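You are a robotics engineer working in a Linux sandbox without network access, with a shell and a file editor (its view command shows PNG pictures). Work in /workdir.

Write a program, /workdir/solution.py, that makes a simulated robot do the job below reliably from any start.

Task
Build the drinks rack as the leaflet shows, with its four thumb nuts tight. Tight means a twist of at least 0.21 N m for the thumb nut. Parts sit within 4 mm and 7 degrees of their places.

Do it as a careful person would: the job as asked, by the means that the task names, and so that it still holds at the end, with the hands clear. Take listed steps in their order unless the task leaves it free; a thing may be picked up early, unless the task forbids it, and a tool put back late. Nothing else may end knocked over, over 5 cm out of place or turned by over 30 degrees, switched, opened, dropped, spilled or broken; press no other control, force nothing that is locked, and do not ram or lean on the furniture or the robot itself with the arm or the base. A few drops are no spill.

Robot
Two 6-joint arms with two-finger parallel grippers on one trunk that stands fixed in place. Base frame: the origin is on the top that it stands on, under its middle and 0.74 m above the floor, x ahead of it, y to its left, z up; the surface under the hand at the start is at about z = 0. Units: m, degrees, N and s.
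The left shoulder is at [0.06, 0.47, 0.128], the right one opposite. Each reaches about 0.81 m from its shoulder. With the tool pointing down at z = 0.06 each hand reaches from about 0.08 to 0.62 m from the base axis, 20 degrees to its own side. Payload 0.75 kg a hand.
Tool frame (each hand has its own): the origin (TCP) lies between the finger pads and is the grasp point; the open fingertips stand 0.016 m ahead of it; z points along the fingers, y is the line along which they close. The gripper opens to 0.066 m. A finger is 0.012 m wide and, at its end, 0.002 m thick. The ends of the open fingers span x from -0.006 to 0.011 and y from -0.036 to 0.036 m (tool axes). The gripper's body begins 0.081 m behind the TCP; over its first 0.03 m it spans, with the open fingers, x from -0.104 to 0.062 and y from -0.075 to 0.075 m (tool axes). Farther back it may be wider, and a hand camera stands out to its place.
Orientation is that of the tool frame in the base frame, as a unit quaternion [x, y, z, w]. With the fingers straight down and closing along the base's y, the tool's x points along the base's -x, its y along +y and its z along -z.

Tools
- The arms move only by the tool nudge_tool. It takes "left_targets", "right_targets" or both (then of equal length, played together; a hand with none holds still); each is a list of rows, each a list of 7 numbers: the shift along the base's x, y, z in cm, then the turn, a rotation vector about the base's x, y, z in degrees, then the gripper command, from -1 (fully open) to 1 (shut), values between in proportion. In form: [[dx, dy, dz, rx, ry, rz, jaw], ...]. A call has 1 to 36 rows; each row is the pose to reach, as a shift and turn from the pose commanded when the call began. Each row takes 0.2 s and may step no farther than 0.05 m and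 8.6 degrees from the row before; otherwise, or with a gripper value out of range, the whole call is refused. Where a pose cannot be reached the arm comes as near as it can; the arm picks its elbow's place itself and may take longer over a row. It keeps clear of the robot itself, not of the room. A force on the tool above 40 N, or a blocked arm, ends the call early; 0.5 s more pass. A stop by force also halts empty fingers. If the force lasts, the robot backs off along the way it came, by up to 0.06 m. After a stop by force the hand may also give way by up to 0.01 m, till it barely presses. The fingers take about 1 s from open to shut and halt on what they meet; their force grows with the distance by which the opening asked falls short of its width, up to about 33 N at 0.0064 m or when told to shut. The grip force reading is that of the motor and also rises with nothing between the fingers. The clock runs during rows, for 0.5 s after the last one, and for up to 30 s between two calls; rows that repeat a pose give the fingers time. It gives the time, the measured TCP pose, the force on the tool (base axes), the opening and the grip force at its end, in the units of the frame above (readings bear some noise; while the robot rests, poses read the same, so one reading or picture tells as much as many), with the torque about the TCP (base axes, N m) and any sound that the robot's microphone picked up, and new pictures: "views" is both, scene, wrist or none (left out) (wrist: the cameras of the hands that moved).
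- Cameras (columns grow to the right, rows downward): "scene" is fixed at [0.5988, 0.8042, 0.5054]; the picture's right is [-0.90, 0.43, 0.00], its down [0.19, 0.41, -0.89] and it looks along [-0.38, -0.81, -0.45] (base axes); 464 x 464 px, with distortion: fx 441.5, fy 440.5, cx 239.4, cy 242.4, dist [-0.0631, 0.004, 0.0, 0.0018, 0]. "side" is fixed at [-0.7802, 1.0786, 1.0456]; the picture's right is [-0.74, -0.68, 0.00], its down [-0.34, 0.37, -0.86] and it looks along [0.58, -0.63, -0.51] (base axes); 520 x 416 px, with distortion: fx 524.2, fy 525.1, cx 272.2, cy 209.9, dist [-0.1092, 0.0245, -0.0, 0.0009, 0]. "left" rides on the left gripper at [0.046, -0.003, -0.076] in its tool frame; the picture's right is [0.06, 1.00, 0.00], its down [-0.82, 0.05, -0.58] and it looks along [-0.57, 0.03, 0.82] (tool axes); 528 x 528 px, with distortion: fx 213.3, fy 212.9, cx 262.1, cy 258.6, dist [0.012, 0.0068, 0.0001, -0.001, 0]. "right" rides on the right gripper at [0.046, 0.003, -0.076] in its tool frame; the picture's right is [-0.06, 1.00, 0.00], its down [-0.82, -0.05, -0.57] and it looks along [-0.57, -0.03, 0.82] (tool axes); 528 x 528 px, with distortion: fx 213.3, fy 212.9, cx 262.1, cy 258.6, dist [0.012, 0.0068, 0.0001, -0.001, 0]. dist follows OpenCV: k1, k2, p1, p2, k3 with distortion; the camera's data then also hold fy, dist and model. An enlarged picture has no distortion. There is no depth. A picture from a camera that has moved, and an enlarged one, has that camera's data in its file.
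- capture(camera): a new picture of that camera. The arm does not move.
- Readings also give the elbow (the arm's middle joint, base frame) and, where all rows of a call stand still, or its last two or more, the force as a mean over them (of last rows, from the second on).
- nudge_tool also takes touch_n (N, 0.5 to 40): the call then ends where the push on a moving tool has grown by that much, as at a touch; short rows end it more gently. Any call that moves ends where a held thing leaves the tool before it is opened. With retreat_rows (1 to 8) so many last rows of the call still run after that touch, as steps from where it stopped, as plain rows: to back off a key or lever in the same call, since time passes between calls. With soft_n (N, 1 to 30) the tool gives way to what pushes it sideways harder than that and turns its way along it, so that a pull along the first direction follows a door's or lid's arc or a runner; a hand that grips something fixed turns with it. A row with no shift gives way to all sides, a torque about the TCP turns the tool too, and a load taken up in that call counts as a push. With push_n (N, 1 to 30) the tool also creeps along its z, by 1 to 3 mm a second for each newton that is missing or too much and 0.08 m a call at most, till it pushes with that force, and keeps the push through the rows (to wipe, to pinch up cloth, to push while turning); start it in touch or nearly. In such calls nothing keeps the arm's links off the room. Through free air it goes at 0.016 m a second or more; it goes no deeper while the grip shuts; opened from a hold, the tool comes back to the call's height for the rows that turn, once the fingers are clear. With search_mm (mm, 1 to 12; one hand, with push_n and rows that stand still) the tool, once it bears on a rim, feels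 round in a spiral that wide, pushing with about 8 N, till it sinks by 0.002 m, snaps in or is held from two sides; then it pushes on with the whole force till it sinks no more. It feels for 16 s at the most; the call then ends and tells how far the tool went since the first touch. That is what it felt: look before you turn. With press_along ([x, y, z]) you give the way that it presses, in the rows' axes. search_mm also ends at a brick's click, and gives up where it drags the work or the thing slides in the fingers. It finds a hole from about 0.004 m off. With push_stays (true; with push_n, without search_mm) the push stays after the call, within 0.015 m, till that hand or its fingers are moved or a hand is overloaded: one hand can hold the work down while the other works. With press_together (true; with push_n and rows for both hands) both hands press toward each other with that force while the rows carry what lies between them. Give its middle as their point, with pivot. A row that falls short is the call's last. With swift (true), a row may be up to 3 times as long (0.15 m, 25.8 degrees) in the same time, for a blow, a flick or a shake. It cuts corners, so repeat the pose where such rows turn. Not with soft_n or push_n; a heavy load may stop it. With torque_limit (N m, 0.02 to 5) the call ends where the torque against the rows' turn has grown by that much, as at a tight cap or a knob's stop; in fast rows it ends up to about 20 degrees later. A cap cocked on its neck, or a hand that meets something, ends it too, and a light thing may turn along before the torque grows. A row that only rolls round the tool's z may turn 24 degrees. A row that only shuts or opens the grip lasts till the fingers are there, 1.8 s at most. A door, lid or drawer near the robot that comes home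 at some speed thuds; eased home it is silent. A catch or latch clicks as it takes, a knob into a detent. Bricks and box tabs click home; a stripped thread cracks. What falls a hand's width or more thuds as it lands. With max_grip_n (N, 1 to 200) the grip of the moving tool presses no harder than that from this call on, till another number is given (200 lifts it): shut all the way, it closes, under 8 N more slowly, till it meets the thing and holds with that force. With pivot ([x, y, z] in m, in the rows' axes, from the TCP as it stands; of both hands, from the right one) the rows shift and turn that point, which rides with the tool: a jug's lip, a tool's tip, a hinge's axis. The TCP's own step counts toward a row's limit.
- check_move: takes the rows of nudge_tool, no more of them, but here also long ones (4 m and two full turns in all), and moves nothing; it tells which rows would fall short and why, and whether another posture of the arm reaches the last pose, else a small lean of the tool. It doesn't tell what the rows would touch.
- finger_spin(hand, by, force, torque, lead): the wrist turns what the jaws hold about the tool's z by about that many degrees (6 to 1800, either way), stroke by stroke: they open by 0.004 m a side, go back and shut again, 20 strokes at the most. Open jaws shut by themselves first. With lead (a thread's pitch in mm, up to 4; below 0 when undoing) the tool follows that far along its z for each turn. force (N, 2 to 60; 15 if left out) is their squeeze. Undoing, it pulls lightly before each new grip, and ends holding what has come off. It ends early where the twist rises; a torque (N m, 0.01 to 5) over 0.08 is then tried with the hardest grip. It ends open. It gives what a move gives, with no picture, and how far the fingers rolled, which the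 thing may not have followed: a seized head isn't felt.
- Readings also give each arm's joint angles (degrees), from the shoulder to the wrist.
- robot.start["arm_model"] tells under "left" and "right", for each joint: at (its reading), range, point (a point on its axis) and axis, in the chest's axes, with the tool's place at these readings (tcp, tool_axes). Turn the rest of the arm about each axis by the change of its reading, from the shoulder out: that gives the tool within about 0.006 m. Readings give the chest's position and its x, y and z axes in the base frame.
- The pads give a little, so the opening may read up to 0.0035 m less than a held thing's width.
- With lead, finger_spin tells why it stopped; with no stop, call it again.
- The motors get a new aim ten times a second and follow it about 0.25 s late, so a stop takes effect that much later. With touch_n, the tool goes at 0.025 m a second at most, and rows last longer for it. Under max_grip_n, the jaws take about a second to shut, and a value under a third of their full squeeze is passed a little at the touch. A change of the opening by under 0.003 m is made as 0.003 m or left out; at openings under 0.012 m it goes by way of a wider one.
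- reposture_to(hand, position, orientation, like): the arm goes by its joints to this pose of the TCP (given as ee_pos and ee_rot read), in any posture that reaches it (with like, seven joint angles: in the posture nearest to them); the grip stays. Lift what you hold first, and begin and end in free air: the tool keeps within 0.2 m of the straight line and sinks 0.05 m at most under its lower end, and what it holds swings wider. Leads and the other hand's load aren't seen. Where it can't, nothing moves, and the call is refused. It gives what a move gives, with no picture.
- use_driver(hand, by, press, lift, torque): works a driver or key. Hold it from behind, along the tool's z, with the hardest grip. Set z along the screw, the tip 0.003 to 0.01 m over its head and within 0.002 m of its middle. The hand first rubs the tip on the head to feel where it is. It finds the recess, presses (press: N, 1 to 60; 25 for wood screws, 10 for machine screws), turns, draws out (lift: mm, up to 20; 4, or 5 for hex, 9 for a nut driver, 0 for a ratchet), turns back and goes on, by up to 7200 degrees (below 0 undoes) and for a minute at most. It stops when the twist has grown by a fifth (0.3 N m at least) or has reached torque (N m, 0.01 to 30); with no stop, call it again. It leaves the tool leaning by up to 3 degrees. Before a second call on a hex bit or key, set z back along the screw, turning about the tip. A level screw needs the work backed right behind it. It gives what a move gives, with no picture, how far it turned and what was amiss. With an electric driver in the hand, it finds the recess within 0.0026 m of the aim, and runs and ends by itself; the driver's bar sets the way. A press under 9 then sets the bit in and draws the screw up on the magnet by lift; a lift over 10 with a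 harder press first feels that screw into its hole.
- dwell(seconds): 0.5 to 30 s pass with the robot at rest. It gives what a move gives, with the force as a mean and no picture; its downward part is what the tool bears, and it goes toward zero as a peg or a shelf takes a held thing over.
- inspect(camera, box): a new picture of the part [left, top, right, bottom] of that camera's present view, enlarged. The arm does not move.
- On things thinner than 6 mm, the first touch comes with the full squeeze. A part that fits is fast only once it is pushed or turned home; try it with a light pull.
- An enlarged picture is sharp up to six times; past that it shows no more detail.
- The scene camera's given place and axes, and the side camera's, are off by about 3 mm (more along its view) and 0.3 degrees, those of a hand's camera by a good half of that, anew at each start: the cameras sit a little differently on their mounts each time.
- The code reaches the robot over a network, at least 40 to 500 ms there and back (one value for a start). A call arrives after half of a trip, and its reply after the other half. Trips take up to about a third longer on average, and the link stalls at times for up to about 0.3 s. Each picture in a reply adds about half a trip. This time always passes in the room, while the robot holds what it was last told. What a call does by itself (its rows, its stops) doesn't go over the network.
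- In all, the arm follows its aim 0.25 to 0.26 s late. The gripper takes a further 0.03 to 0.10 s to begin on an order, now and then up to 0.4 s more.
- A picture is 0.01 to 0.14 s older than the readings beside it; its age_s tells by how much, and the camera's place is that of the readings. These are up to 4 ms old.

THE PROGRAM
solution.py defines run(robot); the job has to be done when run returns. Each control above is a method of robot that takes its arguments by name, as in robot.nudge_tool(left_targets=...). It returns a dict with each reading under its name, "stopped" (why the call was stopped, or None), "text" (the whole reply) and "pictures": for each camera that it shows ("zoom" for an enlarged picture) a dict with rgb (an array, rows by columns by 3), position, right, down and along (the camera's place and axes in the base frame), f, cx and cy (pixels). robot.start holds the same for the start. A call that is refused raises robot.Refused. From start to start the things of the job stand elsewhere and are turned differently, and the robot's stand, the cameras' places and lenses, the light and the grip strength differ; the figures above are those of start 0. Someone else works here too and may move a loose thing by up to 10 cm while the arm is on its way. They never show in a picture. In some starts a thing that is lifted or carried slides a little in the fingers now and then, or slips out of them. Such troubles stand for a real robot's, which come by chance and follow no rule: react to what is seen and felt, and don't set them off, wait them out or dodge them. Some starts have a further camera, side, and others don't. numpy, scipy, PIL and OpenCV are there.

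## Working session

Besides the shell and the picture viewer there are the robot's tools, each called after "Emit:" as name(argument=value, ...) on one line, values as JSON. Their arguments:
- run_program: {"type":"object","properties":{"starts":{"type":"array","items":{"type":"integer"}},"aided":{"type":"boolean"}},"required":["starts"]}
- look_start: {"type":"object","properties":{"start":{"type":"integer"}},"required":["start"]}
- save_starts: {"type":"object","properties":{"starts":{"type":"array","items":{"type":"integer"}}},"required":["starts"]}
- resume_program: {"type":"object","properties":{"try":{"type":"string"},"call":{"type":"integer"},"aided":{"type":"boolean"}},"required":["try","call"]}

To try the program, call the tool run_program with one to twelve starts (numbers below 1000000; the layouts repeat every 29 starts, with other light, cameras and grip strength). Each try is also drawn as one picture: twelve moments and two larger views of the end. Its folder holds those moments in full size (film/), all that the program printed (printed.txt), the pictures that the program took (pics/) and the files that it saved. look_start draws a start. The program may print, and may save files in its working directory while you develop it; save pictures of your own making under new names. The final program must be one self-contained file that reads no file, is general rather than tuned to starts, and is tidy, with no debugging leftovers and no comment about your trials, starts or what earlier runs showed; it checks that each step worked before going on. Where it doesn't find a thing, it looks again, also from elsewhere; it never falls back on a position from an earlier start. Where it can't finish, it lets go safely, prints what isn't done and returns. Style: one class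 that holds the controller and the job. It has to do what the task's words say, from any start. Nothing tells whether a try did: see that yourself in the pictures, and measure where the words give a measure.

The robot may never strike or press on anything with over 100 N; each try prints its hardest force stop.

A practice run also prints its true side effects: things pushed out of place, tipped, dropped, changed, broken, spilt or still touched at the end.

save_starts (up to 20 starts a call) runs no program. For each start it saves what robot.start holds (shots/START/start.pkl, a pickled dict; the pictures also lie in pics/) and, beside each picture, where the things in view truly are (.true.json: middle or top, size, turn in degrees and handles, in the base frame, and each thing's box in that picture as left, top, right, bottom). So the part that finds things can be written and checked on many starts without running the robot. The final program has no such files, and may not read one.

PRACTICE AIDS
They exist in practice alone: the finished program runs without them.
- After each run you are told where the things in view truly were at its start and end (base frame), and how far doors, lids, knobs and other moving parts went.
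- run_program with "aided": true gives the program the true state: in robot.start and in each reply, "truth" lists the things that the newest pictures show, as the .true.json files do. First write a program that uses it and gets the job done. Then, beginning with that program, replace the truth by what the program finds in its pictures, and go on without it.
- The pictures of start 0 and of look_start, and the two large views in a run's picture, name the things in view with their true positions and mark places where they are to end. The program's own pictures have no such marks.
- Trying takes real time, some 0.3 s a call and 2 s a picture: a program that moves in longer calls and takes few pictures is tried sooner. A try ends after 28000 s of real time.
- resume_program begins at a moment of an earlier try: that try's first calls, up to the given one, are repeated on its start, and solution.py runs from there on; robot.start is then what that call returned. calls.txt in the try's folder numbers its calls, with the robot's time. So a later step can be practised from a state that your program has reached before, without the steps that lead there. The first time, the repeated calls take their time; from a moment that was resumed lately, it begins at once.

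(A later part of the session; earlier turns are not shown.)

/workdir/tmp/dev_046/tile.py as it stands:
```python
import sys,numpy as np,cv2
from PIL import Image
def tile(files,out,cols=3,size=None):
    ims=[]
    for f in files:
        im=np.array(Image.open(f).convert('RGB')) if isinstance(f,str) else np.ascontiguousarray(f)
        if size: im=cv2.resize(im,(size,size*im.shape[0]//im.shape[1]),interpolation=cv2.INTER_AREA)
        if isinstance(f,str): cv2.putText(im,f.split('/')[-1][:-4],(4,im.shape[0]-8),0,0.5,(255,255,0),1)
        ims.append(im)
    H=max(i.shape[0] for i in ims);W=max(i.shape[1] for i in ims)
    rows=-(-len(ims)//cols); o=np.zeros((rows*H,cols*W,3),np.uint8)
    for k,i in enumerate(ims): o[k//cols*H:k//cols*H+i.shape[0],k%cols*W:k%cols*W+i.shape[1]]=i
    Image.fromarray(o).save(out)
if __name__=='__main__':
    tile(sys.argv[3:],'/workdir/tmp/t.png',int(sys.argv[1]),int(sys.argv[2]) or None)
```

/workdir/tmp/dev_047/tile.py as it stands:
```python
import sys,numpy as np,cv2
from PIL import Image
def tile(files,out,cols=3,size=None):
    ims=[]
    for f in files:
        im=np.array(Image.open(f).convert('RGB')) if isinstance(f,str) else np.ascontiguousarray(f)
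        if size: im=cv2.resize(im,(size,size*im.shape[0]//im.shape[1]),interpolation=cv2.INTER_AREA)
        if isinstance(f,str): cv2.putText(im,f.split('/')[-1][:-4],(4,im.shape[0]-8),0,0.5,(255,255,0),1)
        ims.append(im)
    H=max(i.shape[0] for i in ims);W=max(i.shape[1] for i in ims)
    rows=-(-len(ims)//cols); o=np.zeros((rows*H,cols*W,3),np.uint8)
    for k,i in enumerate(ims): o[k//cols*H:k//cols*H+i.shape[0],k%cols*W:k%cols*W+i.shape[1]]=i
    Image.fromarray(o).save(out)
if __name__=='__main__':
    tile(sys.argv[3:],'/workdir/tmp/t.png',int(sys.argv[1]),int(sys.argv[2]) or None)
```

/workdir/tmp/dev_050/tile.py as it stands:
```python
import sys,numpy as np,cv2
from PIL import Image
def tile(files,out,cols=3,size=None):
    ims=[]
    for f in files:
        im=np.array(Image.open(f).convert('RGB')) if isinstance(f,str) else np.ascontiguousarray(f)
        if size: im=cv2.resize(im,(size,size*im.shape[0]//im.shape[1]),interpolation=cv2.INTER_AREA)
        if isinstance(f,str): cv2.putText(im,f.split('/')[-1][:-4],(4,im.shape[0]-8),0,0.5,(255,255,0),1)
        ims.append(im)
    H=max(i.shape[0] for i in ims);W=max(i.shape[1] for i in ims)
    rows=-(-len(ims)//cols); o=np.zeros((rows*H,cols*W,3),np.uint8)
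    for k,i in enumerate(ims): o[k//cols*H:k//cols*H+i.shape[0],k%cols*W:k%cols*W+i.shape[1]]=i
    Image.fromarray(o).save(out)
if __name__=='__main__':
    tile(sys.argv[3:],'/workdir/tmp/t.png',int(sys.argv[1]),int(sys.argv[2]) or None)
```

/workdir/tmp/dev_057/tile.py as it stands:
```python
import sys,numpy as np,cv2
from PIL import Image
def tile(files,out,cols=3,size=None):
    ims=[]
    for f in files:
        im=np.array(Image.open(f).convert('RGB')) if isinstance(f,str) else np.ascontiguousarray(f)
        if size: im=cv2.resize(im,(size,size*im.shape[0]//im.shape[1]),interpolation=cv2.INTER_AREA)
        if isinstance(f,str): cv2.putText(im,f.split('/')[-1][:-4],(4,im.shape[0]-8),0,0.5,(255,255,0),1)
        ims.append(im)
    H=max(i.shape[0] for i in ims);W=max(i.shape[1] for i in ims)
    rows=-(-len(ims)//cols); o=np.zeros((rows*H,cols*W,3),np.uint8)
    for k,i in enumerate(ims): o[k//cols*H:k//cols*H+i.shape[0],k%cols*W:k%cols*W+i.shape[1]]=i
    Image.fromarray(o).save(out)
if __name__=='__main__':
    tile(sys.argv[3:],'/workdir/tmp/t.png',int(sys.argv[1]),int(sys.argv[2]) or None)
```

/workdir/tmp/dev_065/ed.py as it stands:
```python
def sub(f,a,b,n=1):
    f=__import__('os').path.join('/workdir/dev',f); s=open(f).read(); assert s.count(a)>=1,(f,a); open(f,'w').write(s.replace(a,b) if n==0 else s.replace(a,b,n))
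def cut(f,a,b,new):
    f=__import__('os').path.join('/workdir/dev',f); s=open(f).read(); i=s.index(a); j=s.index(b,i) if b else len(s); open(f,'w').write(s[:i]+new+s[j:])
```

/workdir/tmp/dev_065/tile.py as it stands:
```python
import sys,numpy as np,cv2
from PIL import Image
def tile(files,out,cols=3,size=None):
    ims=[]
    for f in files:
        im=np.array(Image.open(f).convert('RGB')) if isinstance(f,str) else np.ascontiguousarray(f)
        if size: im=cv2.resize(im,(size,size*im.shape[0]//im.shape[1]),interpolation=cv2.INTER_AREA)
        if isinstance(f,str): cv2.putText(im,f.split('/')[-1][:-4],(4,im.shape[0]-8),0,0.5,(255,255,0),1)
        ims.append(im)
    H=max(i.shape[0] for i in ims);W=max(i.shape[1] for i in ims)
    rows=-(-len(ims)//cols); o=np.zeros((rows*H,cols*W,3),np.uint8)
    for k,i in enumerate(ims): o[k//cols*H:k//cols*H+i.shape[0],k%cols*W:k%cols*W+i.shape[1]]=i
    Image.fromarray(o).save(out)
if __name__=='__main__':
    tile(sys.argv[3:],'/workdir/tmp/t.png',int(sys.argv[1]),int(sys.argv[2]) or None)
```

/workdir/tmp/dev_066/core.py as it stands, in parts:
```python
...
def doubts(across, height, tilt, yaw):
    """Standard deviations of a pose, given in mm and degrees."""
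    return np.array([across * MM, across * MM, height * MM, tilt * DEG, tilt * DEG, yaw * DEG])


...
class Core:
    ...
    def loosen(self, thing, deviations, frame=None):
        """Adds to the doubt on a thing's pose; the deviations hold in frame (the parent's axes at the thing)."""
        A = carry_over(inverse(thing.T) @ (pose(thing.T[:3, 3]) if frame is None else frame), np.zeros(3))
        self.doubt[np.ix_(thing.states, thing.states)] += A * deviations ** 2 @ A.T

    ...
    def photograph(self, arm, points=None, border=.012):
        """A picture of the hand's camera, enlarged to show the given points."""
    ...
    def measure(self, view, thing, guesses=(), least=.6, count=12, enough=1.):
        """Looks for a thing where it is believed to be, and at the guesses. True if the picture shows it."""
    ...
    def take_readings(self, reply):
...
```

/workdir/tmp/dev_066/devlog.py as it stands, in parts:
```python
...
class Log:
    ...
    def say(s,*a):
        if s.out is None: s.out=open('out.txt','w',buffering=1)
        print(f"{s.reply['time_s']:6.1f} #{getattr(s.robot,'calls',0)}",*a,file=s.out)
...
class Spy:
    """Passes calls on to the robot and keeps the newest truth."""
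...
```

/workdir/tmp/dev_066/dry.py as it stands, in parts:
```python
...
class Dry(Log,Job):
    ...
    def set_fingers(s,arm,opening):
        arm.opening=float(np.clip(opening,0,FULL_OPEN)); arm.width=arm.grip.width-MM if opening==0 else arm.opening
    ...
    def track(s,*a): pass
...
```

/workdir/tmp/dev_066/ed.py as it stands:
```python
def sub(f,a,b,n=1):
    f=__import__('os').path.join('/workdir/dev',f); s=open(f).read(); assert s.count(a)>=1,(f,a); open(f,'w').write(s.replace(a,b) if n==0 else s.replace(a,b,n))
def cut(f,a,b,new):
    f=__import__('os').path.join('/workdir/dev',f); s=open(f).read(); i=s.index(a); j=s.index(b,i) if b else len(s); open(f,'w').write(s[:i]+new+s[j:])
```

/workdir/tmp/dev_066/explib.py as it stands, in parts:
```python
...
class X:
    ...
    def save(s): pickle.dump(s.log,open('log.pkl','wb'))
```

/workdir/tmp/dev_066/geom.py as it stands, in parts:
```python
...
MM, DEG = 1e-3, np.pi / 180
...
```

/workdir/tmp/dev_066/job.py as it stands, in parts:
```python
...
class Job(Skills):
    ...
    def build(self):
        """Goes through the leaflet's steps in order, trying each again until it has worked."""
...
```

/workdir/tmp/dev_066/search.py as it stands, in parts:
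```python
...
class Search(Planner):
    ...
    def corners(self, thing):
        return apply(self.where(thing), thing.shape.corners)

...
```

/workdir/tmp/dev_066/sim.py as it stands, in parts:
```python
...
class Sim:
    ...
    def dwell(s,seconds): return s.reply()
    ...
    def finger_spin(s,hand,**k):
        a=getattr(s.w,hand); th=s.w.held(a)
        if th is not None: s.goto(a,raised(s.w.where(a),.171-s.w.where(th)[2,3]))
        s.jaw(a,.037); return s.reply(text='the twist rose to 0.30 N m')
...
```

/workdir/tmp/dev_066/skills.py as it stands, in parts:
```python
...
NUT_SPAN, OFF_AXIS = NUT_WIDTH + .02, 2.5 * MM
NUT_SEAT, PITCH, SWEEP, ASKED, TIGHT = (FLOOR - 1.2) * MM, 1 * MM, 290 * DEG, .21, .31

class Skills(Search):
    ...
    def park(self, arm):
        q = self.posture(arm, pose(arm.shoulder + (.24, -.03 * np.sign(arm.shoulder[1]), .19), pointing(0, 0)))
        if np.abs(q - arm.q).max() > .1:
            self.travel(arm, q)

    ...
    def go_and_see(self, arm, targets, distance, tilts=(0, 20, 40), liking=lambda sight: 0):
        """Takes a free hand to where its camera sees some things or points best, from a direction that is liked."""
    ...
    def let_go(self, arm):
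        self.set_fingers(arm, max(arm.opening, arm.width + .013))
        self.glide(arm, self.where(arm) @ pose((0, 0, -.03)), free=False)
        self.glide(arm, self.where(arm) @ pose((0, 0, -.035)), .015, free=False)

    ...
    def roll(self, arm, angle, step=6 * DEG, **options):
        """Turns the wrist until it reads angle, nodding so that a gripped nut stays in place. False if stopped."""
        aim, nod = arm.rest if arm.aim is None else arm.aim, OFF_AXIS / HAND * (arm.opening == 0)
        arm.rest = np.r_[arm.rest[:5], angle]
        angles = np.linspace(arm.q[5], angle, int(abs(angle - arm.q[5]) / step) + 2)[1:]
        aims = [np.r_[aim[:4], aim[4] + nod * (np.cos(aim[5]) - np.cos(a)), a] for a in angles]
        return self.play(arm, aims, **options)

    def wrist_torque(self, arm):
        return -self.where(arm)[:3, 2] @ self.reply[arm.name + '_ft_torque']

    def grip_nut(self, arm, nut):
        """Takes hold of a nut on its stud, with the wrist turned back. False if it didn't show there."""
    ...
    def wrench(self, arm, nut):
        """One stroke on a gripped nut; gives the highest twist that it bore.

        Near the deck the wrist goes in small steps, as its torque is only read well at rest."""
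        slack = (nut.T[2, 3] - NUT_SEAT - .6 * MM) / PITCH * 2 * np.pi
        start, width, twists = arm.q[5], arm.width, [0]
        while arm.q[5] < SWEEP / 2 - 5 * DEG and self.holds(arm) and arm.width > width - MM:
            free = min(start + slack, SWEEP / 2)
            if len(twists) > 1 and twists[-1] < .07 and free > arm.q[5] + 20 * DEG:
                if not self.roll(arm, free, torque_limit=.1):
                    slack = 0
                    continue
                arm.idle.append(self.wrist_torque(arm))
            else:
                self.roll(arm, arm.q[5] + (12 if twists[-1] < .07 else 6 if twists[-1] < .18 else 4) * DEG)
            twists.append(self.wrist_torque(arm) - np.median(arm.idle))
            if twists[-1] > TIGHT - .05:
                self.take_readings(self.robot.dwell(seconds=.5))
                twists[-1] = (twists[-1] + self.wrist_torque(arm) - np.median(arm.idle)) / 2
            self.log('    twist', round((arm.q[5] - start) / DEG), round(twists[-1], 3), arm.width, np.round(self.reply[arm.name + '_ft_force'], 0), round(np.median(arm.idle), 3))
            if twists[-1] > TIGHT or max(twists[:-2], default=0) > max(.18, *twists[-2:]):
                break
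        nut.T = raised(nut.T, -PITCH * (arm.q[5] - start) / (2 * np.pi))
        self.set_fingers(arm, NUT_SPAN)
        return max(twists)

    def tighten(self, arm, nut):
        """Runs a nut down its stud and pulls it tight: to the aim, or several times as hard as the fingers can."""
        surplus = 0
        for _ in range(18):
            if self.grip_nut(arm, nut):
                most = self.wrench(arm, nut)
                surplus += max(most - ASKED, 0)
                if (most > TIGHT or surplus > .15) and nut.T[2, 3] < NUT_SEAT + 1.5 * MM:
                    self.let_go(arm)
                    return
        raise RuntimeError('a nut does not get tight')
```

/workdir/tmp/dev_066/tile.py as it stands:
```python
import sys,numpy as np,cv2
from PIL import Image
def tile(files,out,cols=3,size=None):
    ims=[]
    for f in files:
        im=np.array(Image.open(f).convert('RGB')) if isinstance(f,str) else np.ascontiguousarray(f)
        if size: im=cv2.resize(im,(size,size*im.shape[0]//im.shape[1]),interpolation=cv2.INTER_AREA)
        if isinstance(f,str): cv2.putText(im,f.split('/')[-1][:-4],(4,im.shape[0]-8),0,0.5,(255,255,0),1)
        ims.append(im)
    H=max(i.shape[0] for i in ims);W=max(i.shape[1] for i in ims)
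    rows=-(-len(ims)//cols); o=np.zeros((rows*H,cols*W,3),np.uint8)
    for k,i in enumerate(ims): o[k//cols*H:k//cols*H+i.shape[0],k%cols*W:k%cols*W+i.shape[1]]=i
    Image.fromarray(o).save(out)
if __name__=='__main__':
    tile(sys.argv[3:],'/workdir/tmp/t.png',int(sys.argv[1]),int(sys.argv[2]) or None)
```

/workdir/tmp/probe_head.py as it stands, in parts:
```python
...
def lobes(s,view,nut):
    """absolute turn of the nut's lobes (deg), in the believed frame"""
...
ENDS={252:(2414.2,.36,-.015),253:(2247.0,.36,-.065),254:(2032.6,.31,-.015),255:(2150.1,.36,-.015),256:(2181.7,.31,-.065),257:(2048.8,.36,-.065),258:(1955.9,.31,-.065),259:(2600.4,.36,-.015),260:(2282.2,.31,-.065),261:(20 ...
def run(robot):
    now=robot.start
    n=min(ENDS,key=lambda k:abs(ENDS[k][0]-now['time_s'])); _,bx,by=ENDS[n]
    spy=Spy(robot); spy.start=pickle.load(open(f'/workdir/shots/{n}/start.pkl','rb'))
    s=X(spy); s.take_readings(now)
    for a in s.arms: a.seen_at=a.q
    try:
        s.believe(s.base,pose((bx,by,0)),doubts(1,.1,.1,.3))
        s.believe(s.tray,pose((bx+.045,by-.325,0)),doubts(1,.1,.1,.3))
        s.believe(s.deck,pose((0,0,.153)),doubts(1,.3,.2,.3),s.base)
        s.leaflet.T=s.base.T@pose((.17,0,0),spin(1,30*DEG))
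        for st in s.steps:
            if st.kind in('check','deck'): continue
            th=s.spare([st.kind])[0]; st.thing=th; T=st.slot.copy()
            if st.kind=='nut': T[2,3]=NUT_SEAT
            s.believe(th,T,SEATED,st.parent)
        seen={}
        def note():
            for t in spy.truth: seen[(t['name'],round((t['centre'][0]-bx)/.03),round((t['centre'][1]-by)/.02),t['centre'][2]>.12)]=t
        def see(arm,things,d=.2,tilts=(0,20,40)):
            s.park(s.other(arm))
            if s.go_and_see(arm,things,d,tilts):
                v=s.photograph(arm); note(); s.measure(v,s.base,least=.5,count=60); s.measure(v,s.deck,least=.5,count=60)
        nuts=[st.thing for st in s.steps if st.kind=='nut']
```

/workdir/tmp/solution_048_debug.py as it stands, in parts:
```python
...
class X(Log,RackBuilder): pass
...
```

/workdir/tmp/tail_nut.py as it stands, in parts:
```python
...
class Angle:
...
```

Emit:
run_program(starts=[256,124], aided=true)

```text
start 256: the program ran to its end; ended at 320 s after 378 calls; force stops 0; side effects: none; picture: runs/073_start256/film.png
truly, at the start (base frame, m): upper deck middle [0.09, 0.261, 0.015], turned 172.0 degrees; rack post middle [0.445, -0.303, 0.091], turned -90.0 degrees; bay divider middle [0.245, -0.312, 0.033], turned -90.0 degrees; rack post middle [0.445, -0.361, 0.091], turned -90.0 degrees; bay divider middle [0.245, -0.364, 0.033], turned -90.0 degrees; rack post middle [0.445, -0.419, 0.091], turned -90.0 degrees; bay divider middle [0.245, -0.416, 0.033], turned -90.0 degrees; rack post middle [0.445, -0.477, 0.091], turned -90.0 degrees; bay divider middle [0.245, -0.468, 0.033], turned -90.0 degrees; red bay tag middle [0.424, -0.125, 0.015], turned -126.0 degrees;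 orange bay tag middle [0.311, 0.212, 0.015], turned -106.0 degrees; yellow bay tag middle [0.136, -0.168, 0.015], turned 150.0 degrees; green bay tag middle [0.31, 0.366, 0.015], turned -39.0 degrees; blue bay tag middle [0.45, -0.008, 0.015], turned 135.0 degrees; purple bay tag middle [0.126, -0.044, 0.015], turned -172.0 degrees; drinks sign middle [0.355, -0.39, 0.038], turned -90.0 degrees
truly, at the end (base frame, m): upper deck middle [0.09, 0.261, 0.015], turned 172.0 degrees; rack post middle [0.445, -0.303, 0.091], turned -90.0 degrees; bay divider middle [0.245, -0.312, 0.033], turned -90.0 degrees; rack post middle [0.445, -0.361, 0.091], turned -90.0 degrees; bay divider middle [0.245, -0.364, 0.033], turned -90.0 degrees; rack post middle [0.445, -0.419, 0.091], turned -90.0 degrees; bay divider middle [0.245, -0.416, 0.033], turned -90.0 degrees; rack post middle [0.445, -0.477, 0.091], turned -90.0 degrees; bay divider middle [0.245, -0.468, 0.033], turned -90.0 degrees; red bay tag middle [0.424, -0.125, 0.015], turned -126.0 degrees; orange bay tag middle [0.311, 0.212, 0.015], turned -106.0 degrees; yellow bay tag middle [0.136, -0.168, 0.015], turned 150.0 degrees; green bay tag middle [0.31, 0.366, 0.015], turned -39.0 degrees; blue bay tag middle [0.45, -0.008, 0.015], turned 135.0 degrees; purple bay tag middle [0.126, -0.044, 0.015], turned -172.0 degrees; drinks sign middle [0.355, -0.39, 0.038], turned -90.0 degrees
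right joint 6 [ 61.  15. -17.   0.  92. -97.] gravity -0.000 friction 0.049 +- 0.003 mean 0.001 lag 0.44 sag -0.00
right joint 6 [ 61.  15. -17.   0.  92.  83.] gravity 0.000 friction 0.047 +- 0.002 mean 0.003 lag 0.42 sag 0.02
right joint 5 [ 61.  15. -17.   0.  85.   0.] gravity 0.118 friction 0.040 +- 0.038 mean 0.061 lag 0.23 sag -0.08
right joint 5 [ 61.  15. -17.   0.  54.   0.] gravity 0.464 friction 0.170 +- 0.045 mean 0.223 lag 0.32 sag -0.20
right joint 5 [ 61.  15. -17.   0.  16.   0.] gravity 0.701 friction 0.047 +- 0.058 mean -0.015 lag 0.26 sag -0.37
right joint 6 [ 61.  15. -17.   0.  16.  83.] gravity 0.114 friction 0.034 +- 0.004 mean -0.003 lag 0.39 sag 0.34
right joint 6 [ 61.  15. -17.   0.  16.  -7.] gravity 0.000 friction 0.034 +- 0.005 mean -0.003 lag 0.21 sag 0.40
right joint 6 [ 61.  15. -17.   0.  16. -97.] gravity -0.114 friction 0.040 +- 0.005 mean -0.013 lag 0.37 sag 0.37

start 124: the program ran to its end; ended at 320 s after 378 calls; force stops 0; side effects: none; picture: runs/073_start124/film.png
truly, at the start (base frame, m): upper deck middle [0.37, 0.292, 0.015], turned 1.0 degrees; rack post middle [0.495, -0.253, 0.091], turned -90.0 degrees; bay divider middle [0.295, -0.262, 0.033], turned -90.0 degrees; rack post middle [0.495, -0.311, 0.091], turned -90.0 degrees; bay divider middle [0.295, -0.314, 0.033], turned -90.0 degrees; rack post middle [0.495, -0.369, 0.091], turned -90.0 degrees; bay divider middle [0.295, -0.366, 0.033], turned -90.0 degrees; rack post middle [0.495, -0.427, 0.091], turned -90.0 degrees; bay divider middle [0.295, -0.418, 0.033], turned -90.0 degrees; red bay tag middle [0.132, -0.097, 0.015], turned 118.0 degrees; orange bay tag middle [0.171, -0.043, 0.015], turned -118.0 degrees; yellow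 bay tag middle [0.234, 0.104, 0.015], turned -52.0 degrees; green bay tag middle [0.201, 0.434, 0.015], turned 31.0 degrees; blue bay tag middle [0.223, -0.124, 0.015], turned 162.0 degrees; purple bay tag middle [0.233, -0.038, 0.015], turned 121.0 degrees; drinks sign middle [0.405, -0.34, 0.038], turned -90.0 degrees
truly, at the end (base frame, m): upper deck middle [0.37, 0.292, 0.015], turned 1.0 degrees; rack post middle [0.495, -0.253, 0.091], turned -90.0 degrees; bay divider middle [0.295, -0.262, 0.033], turned -90.0 degrees; rack post middle [0.495, -0.311, 0.091], turned -90.0 degrees; bay divider middle [0.295, -0.314, 0.033], turned -90.0 degrees; rack post middle [0.495, -0.369, 0.091], turned -90.0 degrees; bay divider middle [0.295, -0.366, 0.033], turned -90.0 degrees; rack post middle [0.495, -0.427, 0.091], turned -90.0 degrees; bay divider middle [0.295, -0.418, 0.033], turned -90.0 degrees; red bay tag middle [0.132, -0.097, 0.015], turned 118.0 degrees; orange bay tag middle [0.171, -0.043, 0.015], turned -118.0 degrees; yellow bay tag middle [0.234, 0.104, 0.015], turned -52.0 degrees; green bay tag middle [0.201, 0.434, 0.015], turned 31.0 degrees; blue bay tag middle [0.223, -0.124, 0.015], turned 162.0 degrees; purple bay tag middle [0.233, -0.038, 0.015], turned 121.0 degrees; drinks sign middle [0.405, -0.34, 0.038], turned -90.0 degrees
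right joint 6 [ 55.  32. -44.   0. 102. -97.] gravity 0.000 friction 0.045 +- 0.003 mean 0.007 lag 0.45 sag 0.05
right joint 6 [ 55.  32. -44.   0. 102.  83.] gravity -0.000 friction 0.048 +- 0.003 mean 0.001 lag 0.43 sag 0.01
right joint 5 [ 55.  32. -44.   0.  95.   0.] gravity 0.118 friction 0.156 +- 0.079 mean 0.072 lag 0.22 sag -0.03
right joint 5 [ 55.  32. -44.   0.  59.   0.] gravity 0.510 friction 0.035 +- 0.105 mean 0.212 lag 0.25 sag -0.12
right joint 5 [ 55.  32. -44.   0.  16.   0.] gravity 0.716 friction 0.034 +- 0.070 mean 0.010 lag 0.29 sag -0.26
right joint 6 [ 55.  32. -44.   0.  16.  83.] gravity 0.117 friction 0.060 +- 0.006 mean 0.001 lag 0.31 sag -0.06
right joint 6 [ 55.  32. -44.   0.  16.  -7.] gravity 0.000 friction 0.060 +- 0.005 mean -0.002 lag 0.08 sag 0.06
right joint 6 [ 55.  32. -44.   0.  16. -97.] gravity -0.117 friction 0.056 +- 0.005 mean -0.004 lag 0.31 sag 0.06
```

Emit:
save_starts(starts=[124,127,115,122])

```text
shots/124: start.pkl, pics/000_scene.true.json, pics/000_right.true.json, pics/000_left.true.json, pics/000_side.true.json
shots/127: start.pkl, pics/000_scene.true.json, pics/000_right.true.json, pics/000_left.true.json, pics/000_side.true.json
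shots/115: start.pkl, pics/000_scene.true.json, pics/000_right.true.json, pics/000_left.true.json, pics/000_side.true.json
shots/122: start.pkl, pics/000_scene.true.json, pics/000_right.true.json, pics/000_left.true.json, pics/000_side.true.json
```

```bash
cd /workdir && for r in 048_start124 048_start127 047_start115 048_start122; do echo $r $(tail -1 runs/$r/calls.txt); grep -n "SAVED" runs/$r/out.txt | awk '{print $NF}' | tr '\n' ' '; echo; grep -c . runs/$r/printed.txt; done; sed -i 's/^ENDS={/ENDS={124:(T124,.36,-.015),/' tmp/probe_head.py; t=$(tail -1 runs/048_start124/calls.txt | awk '{print $2}'); sed -i "s/T124/$t/" tmp/probe_head.py; cat tmp/probe_head.py > tmp/tail_nut.py; cat >> tmp/tail_nut.py <<'EOF'
        for arm,nut in ((s.right,nuts[2]),(s.left,nuts[1])):
            if s.go_and_see(arm,[nut],.16,(0,20)):
                v=s.photograph(arm); s.measure(v,s.base,least=.5,count=60); s.measure(v,s.deck,least=.5,count=60)
            s.measure(s.photograph(arm,s.corners(nut),.02),nut)
            angle=Angle(s,arm,nut)
            def stroke(name,step,count,rate=6):
                if not s.grip_nut(arm,nut): return print('no grip')
                start=arm.q[5]; out=[f'{name} w{arm.width} f{arm.squeeze} nut {angle()}']
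                for k in range(count):
                    s.roll(arm,start+(k+1)*step*DEG,rate*DEG); t1=s.wrist_torque(arm)
                    out.append(f'{(arm.q[5]-start)/DEG:.0f}:{t1:.2f}'+(f'>{angle()}' if k%2 else ''))
                s.set_fingers(arm,NUT_SPAN); out.append('open '+angle()); print(' '.join(out))
            stroke('A',4,30); stroke('B',4,16)
            s.grip_nut(arm,nut); r=s.robot.finger_spin(hand=arm.name,by=90,force=60,torque=1.0,lead=1); s.take_readings(r); arm.aim=None; arm.lost=True; arm.rest=None; arm.opening=NUT_SPAN
            print([l for l in r['text'].split('\n') if not l.startswith(('time_s','left_','right_','chest'))],r['stopped'],angle())
            s.let_go(arm); s.park(arm)
    except Exception: print(traceback.format_exc())
EOF
python3 dev/build.py debug tmp/tail_nut.py
```

```text
048_start124 1280 1996.8 s nudge_tool
80 118 152 192 224 277 310 335 360 378 418 577 727 900 1052 1083 1120 1153 1191 1229 1272 1278 
2
048_start127 1390 2213.1 s nudge_tool
84 118 152 185 217 281 315 344 369 385 425 608 808 986 1162 1193 1230 1266 1309 1343 1378 1389 
2
047_start115 1286 2016.5 s nudge_tool
91 127 162 195 227 270 304 329 354 371 416 573 713 896 1072 1103 1140 1171 1210 1248 1276 1285 
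1
048_start122 1429 2304.8 s nudge_tool
78 121 160 201 242 276 306 335 360 376 412 589 766 953 1128 1159 1196 1228 1267 1310 1414 1428 
2
```

Emit:
resume_program(try="048_start124", call=1280)

```text
start 124: the program ran to its end; ended at 2173 s after 185 calls; force stops 0; side effects: none; picture: runs/075_start124/film.png
truly, at the start (base frame, m): upper deck middle [0.37, 0.292, 0.015], turned 1.0 degrees; rack post middle [0.495, -0.253, 0.091], turned -90.0 degrees; bay divider middle [0.295, -0.262, 0.033], turned -90.0 degrees; rack post middle [0.495, -0.311, 0.091], turned -90.0 degrees; bay divider middle [0.295, -0.314, 0.033], turned -90.0 degrees; rack post middle [0.495, -0.369, 0.091], turned -90.0 degrees; bay divider middle [0.295, -0.366, 0.033], turned -90.0 degrees; rack post middle [0.495, -0.427, 0.091], turned -90.0 degrees; bay divider middle [0.295, -0.418, 0.033], turned -90.0 degrees; red bay tag middle [0.132, -0.097, 0.015], turned 118.0 degrees; orange bay tag middle [0.171, -0.043, 0.015], turned -118.0 degrees; yellow bay tag middle [0.234, 0.104, 0.015], turned -52.0 degrees; green bay tag middle [0.201, 0.434, 0.015], turned 31.0 degrees; blue bay tag middle [0.223, -0.124, 0.015], turned 162.0 degrees; purple bay tag middle [0.233, -0.038, 0.015], turned 121.0 degrees; drinks sign middle [0.405, -0.34, 0.038], turned -90.0 degrees
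truly, at the end (base frame, m): upper deck middle [0.364, -0.014, 0.169], turned -92.0 degrees; rack post middle [0.424, 0.129, 0.101], turned -4.0 degrees; bay divider middle [0.367, 0.029, 0.197], turned 88.0 degrees; rack post middle [0.312, 0.133, 0.101], turned -3.0 degrees; bay divider middle [0.364, -0.055, 0.197], turned -92.0 degrees; rack post middle [0.303, -0.157, 0.101], turned -4.0 degrees; bay divider middle [0.364, -0.057, 0.043], turned -92.0 degrees; rack post middle [0.415, -0.162, 0.101], turned -92.0 degrees; bay divider middle [0.367, 0.029, 0.043], turned -92.0 degrees; red bay tag middle [0.304, 0.074, 0.187], turned 88.0 degrees; orange bay tag middle [0.301, -0.012, 0.187], turned -92.0 degrees; yellow bay tag middle [0.298, -0.098, 0.187], turned 88.0 degrees; green bay tag middle [0.304, 0.073, 0.033], turned -92.0 degrees; blue bay tag middle [0.3, -0.013, 0.033], turned -92.0 degrees; purple bay tag middle [0.298, -0.099, 0.033], turned 88.0 degrees; drinks sign middle [0.428, -0.016, 0.202], turned -92.0 degrees
A w0.0269 f32.5 nut 0.0 3:0.27 7:0.20>-0.0 11:0.34 15:0.43>2.6 19:0.49 23:0.50>9.1 27:0.53 30:0.57>14.7 35:0.50 39:0.44>16.6 43:0.30 47:0.35>16.7 51:0.27 55:0.27>16.8 59:0.40 62:0.56>17.0 67:0.50 71:0.47>17.8 75:0.40 79:0.33>17.8 83:0.23 87:0.29>18.2? 91:0.47 94:0.62>18.7 99:0.50 103:0.43>18.8 107:0.36 111:0.27>18.9 115:0.25 119:0.31>19.1 open 19.1
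B w0.0261 f32.9 nut 19.3 3:0.37 7:0.54>19.1 11:0.51 15:0.43>19.6 19:0.37 23:0.32>19.9 27:0.24 31:0.25>19.8 35:0.40 39:0.55>20.1 43:0.50 47:0.41>20.6 51:0.37 55:0.27>20.7 59:0.22 63:0.30>20.6 open 20.8
['fingers rolled: 90.0', 'strokes: 2'] None 21.5
A w0.0265 f32.9 nut 0.0 3:0.28 7:0.44>0.9 11:0.50 15:0.58>6.6 18:0.60 22:0.61>12.7 27:0.58 31:0.52>13.9 35:0.37 39:0.23>14.2 43:0.31 47:0.43>14.2 51:0.26 55:0.13>15.1 60:0.10 63:0.23>14.8 67:0.32 71:0.34>14.9 76:-0.02 79:0.07>24.1 83:0.08 87:0.08>41.5 91:0.08 95:0.07>42.8 99:0.04 103:0.08>53.2 108:0.06 112:0.04>51.1 116:0.07 120:0.07>52.2 open 46.8
no grip
['fingers rolled: 90.0', 'strokes: 2'] None 52.2
```

```bash
cd /workdir; grep -v "^ *[0-9.]* #[0-9]* *pic" runs/075_start124/out.txt | cut -c1-220 | tail -20; grep "pic" runs/075_start124/out.txt | tail -8 | cut -c1-160; ls runs/075_start124/pics | grep png | sort -n | tail -24 | tr '\n' ' '; p=runs/075_start124/pics; python3 dev/tile.py 4 330 $(ls $p/*_zoom.png | sort -V | tail -16 | head -16)
```

```text
2012.7 #10   lined up [ 0.42 -0.47  0.    0.16  0.03 -0.  ]
2014.5 #11   SCREW height -1.74 miss [ 0.62 -0.47 -0.4   0.16  0.03 -0.  ] 0.0269 32.5
2046.9 #62   SCREW height -1.78 miss [-0.25 -0.29  0.42  0.03 -0.03  3.08] 0.0261 32.9
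2067.0 #94   lined up [ 0.19  0.2   1.2  -0.06 -0.1   0.1 ]
2068.8 #95   SCREW height -1.7 miss [ 0.62 -0.2   0.72  0.06 -0.21 -0.13] 0.0261 32.7
2103.3 #112   lined up [ 0.56 -0.07 -0.32 -0.15 -0.3   0.26]
2105.1 #113   SCREW height -1.28 miss [-0.58 -0.16 -1.07 -0.07 -0.05  0.27] 0.0265 32.9
2122.2 #142   REPLY left stopped in row 1 (left hand): the held thing left the tool; the commanded pose is now the measured one []
2147.7 #170 ASTRAY deck
2147.7 #171   placed [-0.39  0.86 -0.77  0.02 -0.41  0.25]
2154.5 #177   lined up [-0.13 -0.74 -0.34  0.14  0.22 -0.01]
2156.3 #178   SCREW height -1.81 miss [-0.64 -1.16 -1.81 -0.02  0.22 -0.09] 0.0265 32.9
2100.7 #109   pic8 left nut score 0.68 n 204 surprise 2.5 [-5.88 -2.98 -4.35 -0.73 -0.62 -0.32] 
2143.0 #166   pic9 left nut score 0.19 n 197 surprise 2.4 [ 2.55 -1.57 -0.85  0.05  0.16 -0.2 ] REJECT
2147.7 #170   pic10 left base score 0.26 n 366 surprise 1.9 [-1.6   0.63  0.52 -0.02 -0.29  0.29] REJECT
2147.7 #170   pic10 left deck score 0.25 n 366 surprise 1.6 [-1.32  0.59  0.77 -0.03 -0.2   0.18] REJECT
2147.7 #171   pic11 left base score 0.75 n 307 surprise 1.7 [-5.96  0.17 -1.77  0.05 -1.02  0.83] 
2147.7 #171   pic10 left deck score 0.55 n 329 surprise 0.6 [ 0.02  0.17 -0.04 -0.05  0.07 -0.03] REJECT
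2147.7 #171   pic10 left nut score 0.85 n 137 surprise 1.4 [ 0.27  0.3   1.57  0.06 -0.25 -0.48] 
2152.0 #174   pic12 left nut score 0.68 n 196 surprise 0.9 [ 0.19  0.51 -0.11 -0.13  0.47  0.12] 
1455_zoom.png 1458_zoom.png 1463_zoom.png 1466_zoom.png 1469_zoom.png 1472_zoom.png 1475_zoom.png 1478_zoom.png 1482_zoom.png 1485_zoom.png 1488_zoom.png 1491_zoom.png 1495_zoom.png 1498_zoom.png 1501_zoom.png 1504_zoom.png 1507_zoom.png 1510_zoom.png 1512_zoom.png 1516_zoom.png 1520_zoom.png 1521_zoom.png 1524_zoom.png 1530_zoom.png 
```

View /workdir/tmp/t.png

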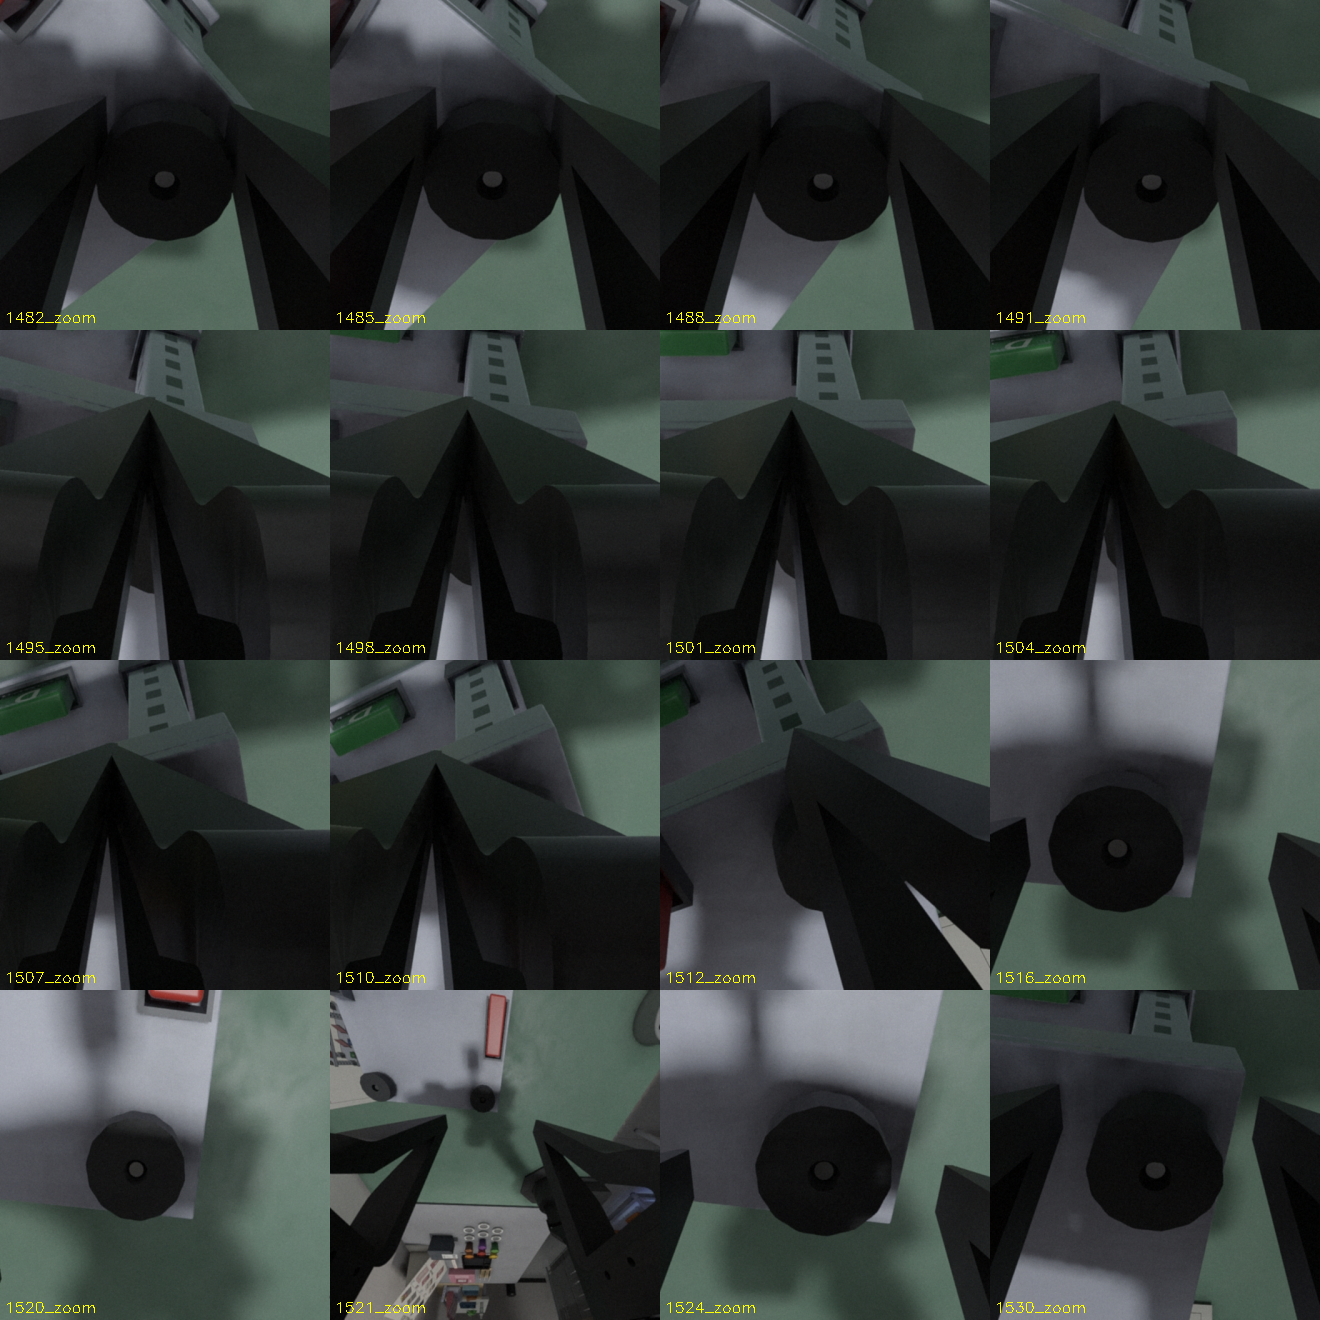

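```bash
cd /workdir && cat > tmp/strokes.py <<'EOF'
import re,sys
for d in sys.argv[1:]:
    print(d); cur=[]; f=None
    def flush():
        global cur
        if cur and max(cur)>.15:
            k=next(i for i,t in enumerate(cur) if t>.08); print(f'   f{f} h{h}',' '.join(f'{100*t:.0f}' for t in cur[k:]))
        cur=[]
    for l in open(f'runs/{d}/out.txt'):
        w=l.split()
        if len(w)<3: continue
        if w[2]=='SCREW': flush(); f=w[-1]; h=w[4]
        elif w[2]=='twist': cur.append(float(w[4]))
        elif w[2]=='PLAN':
            flush()
            if w[3]=='nut': print('  nut',w[5])
        elif w[2] in('TROUBLE','REPLY','ASTRAY'): flush(); print('   !',' '.join(w[2:])[:110])
    flush()
EOF
python3 tmp/strokes.py 047_start115 047_start113 048_start122 048_start127
```

```text
047_start115
  nut left
   f20.2 h-0.88 9 3 12 13 16 22 25 26 25 24
   f20.2 h-1.17 32
  nut left
   f19.7 h-0.92 15 13 15 17 20 25 27 30 32
  nut left
  nut right
   f20.1 h-1.0 11 9 14 16 14 13 15 11 20 17 17
   f20.3 h-1.31 23 22 25 21 24
   f19.8 h-1.39 17 20 15 25 23 28 32
  nut left
  nut right
   f19.6 h-1.21 8 9 11 16 19 21 20 22 20 15
   f20.5 h-1.8 25 28 30 32
047_start113
  nut left
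  nut left
   f21.0 h-0.49 9 5 9 11 12 22 20 22 14 11
   f21.0 h-0.81 25 23 24
   f20.9 h-0.82 35
  nut left
   f21.2 h-0.46 9 7 4 5 9 4 11 25 19 18
   f20.8 h-0.68 13 5 26 29 34
  nut left
  nut right
   f21.2 h-1.02 13 5 16 18 25 24 23
   f20.6 h-1.39 11 10 26 30 28 32
  nut left
   ! REPLY left None ["left hand out of reach, approached as far as the arm can: row 1 (row 1: the arm would meet t
   ! REPLY left None ["left hand out of reach, approached as far as the arm can: row 1 (row 1: the arm would meet t
  nut right
   ! TROUBLE there is no clear way
  nut right
   f21.2 h-0.87 15 3 22 23 26 28 30 32
   ! TROUBLE there is no clear way
048_start122
  nut left
   f22.5 h-1.66 13 18 21 26 29 37
  nut left
   f21.8 h-1.34 18 23 25 24 27 31 31
  nut left
  nut right
   f21.9 h-1.03 11 9 14 12 21 19 21 26 22 17
   f22.3 h-1.5 20 24 28 30 31 36
  nut left
  nut right
   f22.2 h-1.31 11 16 20 17 4
   f21.7 h-1.87 28 32
   ! TROUBLE the yellow slipped out of the fingers
048_start127
  nut left
   f22.3 h-0.79 9 2 7 10 7 11 19 20 24 26 28 30 31 26 22
   f21.7 h-1.22 29 30 28 24
  nut left
   ! TROUBLE the nut has tipped in the fingers
  nut left
   f22.2 h-0.99 10 8 9 6 10 10 11 10 9 16 12 12 12 13 21 22 22 25 26 27 27 30 23 21
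   f21.4 h-1.52 26 30 30 36
  nut left
  nut right
   f21.5 h-0.96 12 9 15 13 11 13 6 15 21 22 21 26 26 29 32
  nut left
  nut right
   f21.5 h-1.49 9 7 10 16 24 24 26 28 33
```

```bash
cd /workdir/dev && python3 - <<'EOF'
from ed import sub
sub('skills.py','''        """One stroke on a gripped nut; gives the highest twist that it bore.

        Near the deck the wrist goes in small steps, as its torque is only read well at rest."""
        slack = (nut.T[2, 3] - NUT_SEAT - .6 * MM) / PITCH * 2 * np.pi
        start, width, twists = arm.q[5], arm.width, [0]
''','''        """One stroke on a gripped nut; gives the highest twist that it bore over two steps running.

        Near the deck the wrist goes in small steps, as its torque is only read well at rest. The stroke ends at the
        aim, or where the twist falls off because the fingers slide over the nut's lobes."""
        slack = (nut.T[2, 3] - NUT_SEAT - .6 * MM) / PITCH * 2 * np.pi
        start, width, twists, most = arm.q[5], arm.width, [0], 0
''')
sub('skills.py','''            if twists[-1] > TIGHT - .05:
                self.take_readings(self.robot.dwell(seconds=.5))
                twists[-1] = (twists[-1] + self.wrist_torque(arm) - np.median(arm.idle)) / 2
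''','''            most = max(most, np.mean(twists[-2:]))
''')
sub('skills.py','''            if twists[-1] > TIGHT or max(twists[:-2], default=0) > max(.18, *twists[-2:]):
''','''            if most > TIGHT or most > max(.18, np.mean(twists[-2:]) + .06):
''')
sub('skills.py','''        return max(twists)
''','''        return most
''')
sub('skills.py','''        surplus = 0
        for _ in range(18):
            if self.grip_nut(arm, nut):
                most = self.wrench(arm, nut)
                surplus += max(most - ASKED, 0)
                if (most > TIGHT or surplus > .15) and nut.T[2, 3] < NUT_SEAT + 1.5 * MM:
                    self.let_go(arm)
                    return
''','''        twists = []
        for _ in range(20):
            if self.grip_nut(arm, nut):
                twists.append(self.wrench(arm, nut))
                surplus = sum(max(most - ASKED, 0) for most in twists)
                if surplus > TIGHT - ASKED and nut.T[2, 3] < NUT_SEAT + 1.5 * MM:
                    self.loosen(self.base, doubts(1.5, 0, 0, .6))
                    self.let_go(arm)
                    print(f'A thumb nut is tight: it bears {max(twists):.2f} N m.')
                    return
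''')
sub('skills.py','290 * DEG, .21, .31','290 * DEG, .21, .4')
EOF
cd .. && python3 - <<'EOF'
h=open('tmp/probe_head.py').read(); head=h[:h.index('ENDS={')]
open('tmp/tail_full.py','w').write(head+'''def run(robot):
    s=X(Spy(robot))
    try:
        s.build(); s.say('PROBE')
        nuts=[st.thing for st in s.steps if st.kind=='nut']
        for arm,mine in((s.left,nuts[:2]),(s.right,nuts[2:])):
            for nut in mine:
                if s.go_and_see(arm,[nut],.16,(0,20)): s.track(s.photograph(arm),s.deck)
                angle=Angle(s,arm,nut)
                if not s.grip_nut(arm,nut): print('no grip'); continue
                start=arm.q[5]; out=[f'f{arm.squeeze} {angle()}']; tq=[]
                for k in range(9):
                    s.roll(arm,start+(k+1)*3.5*DEG); tq.append(s.wrist_torque(arm)); out.append(f'{100*tq[-1]:.0f}>{angle()}')
                    if max(tq)>.33 and tq[-1]<max(tq)-.1 or tq[-1]>.52: break
                s.set_fingers(arm,NUT_SPAN); print(' '.join(out),'open',angle()); s.let_go(arm)
            s.park(arm)
    except Exception: s.say(traceback.format_exc()); print(traceback.format_exc()); s.save()
''')
EOF
python3 dev/build.py debug tmp/tail_full.py; sed -n '/def wrench/,$p' dev/skills.py | cut -c1-130
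```

```text
    def wrench(self, arm, nut):
        """One stroke on a gripped nut; gives the highest twist that it bore over two steps running.

        Near the deck the wrist goes in small steps, as its torque is only read well at rest. The stroke ends at the
        aim, or where the twist falls off because the fingers slide over the nut's lobes."""
        slack = (nut.T[2, 3] - NUT_SEAT - .6 * MM) / PITCH * 2 * np.pi
        start, width, twists, most = arm.q[5], arm.width, [0], 0
        while arm.q[5] < SWEEP / 2 - 5 * DEG and self.holds(arm) and arm.width > width - MM:
            free = min(start + slack, SWEEP / 2)
            if len(twists) > 1 and twists[-1] < .07 and free > arm.q[5] + 20 * DEG:
                if not self.roll(arm, free, torque_limit=.1):
                    slack = 0
                    continue
                arm.idle.append(self.wrist_torque(arm))
            else:
                self.roll(arm, arm.q[5] + (12 if twists[-1] < .07 else 6 if twists[-1] < .18 else 4) * DEG)
            twists.append(self.wrist_torque(arm) - np.median(arm.idle))
            most = max(most, np.mean(twists[-2:]))
            self.log('    twist', round((arm.q[5] - start) / DEG), round(twists[-1], 3), arm.width, np.round(self.reply[arm.name +
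            if most > TIGHT or most > max(.18, np.mean(twists[-2:]) + .06):
                break
        nut.T = raised(nut.T, -PITCH * (arm.q[5] - start) / (2 * np.pi))
        self.set_fingers(arm, NUT_SPAN)
        return most

    def tighten(self, arm, nut):
        """Runs a nut down its stud and pulls it tight: to the aim, or several times as hard as the fingers can."""
        twists = []
        for _ in range(20):
            if self.grip_nut(arm, nut):
                twists.append(self.wrench(arm, nut))
                surplus = sum(max(most - ASKED, 0) for most in twists)
                if surplus > TIGHT - ASKED and nut.T[2, 3] < NUT_SEAT + 1.5 * MM:
                    self.loosen(self.base, doubts(1.5, 0, 0, .6))
                    self.let_go(arm)
                    print(f'A thumb nut is tight: it bears {max(twists):.2f} N m.')
                    return
        raise RuntimeError('a nut does not get tight')
```

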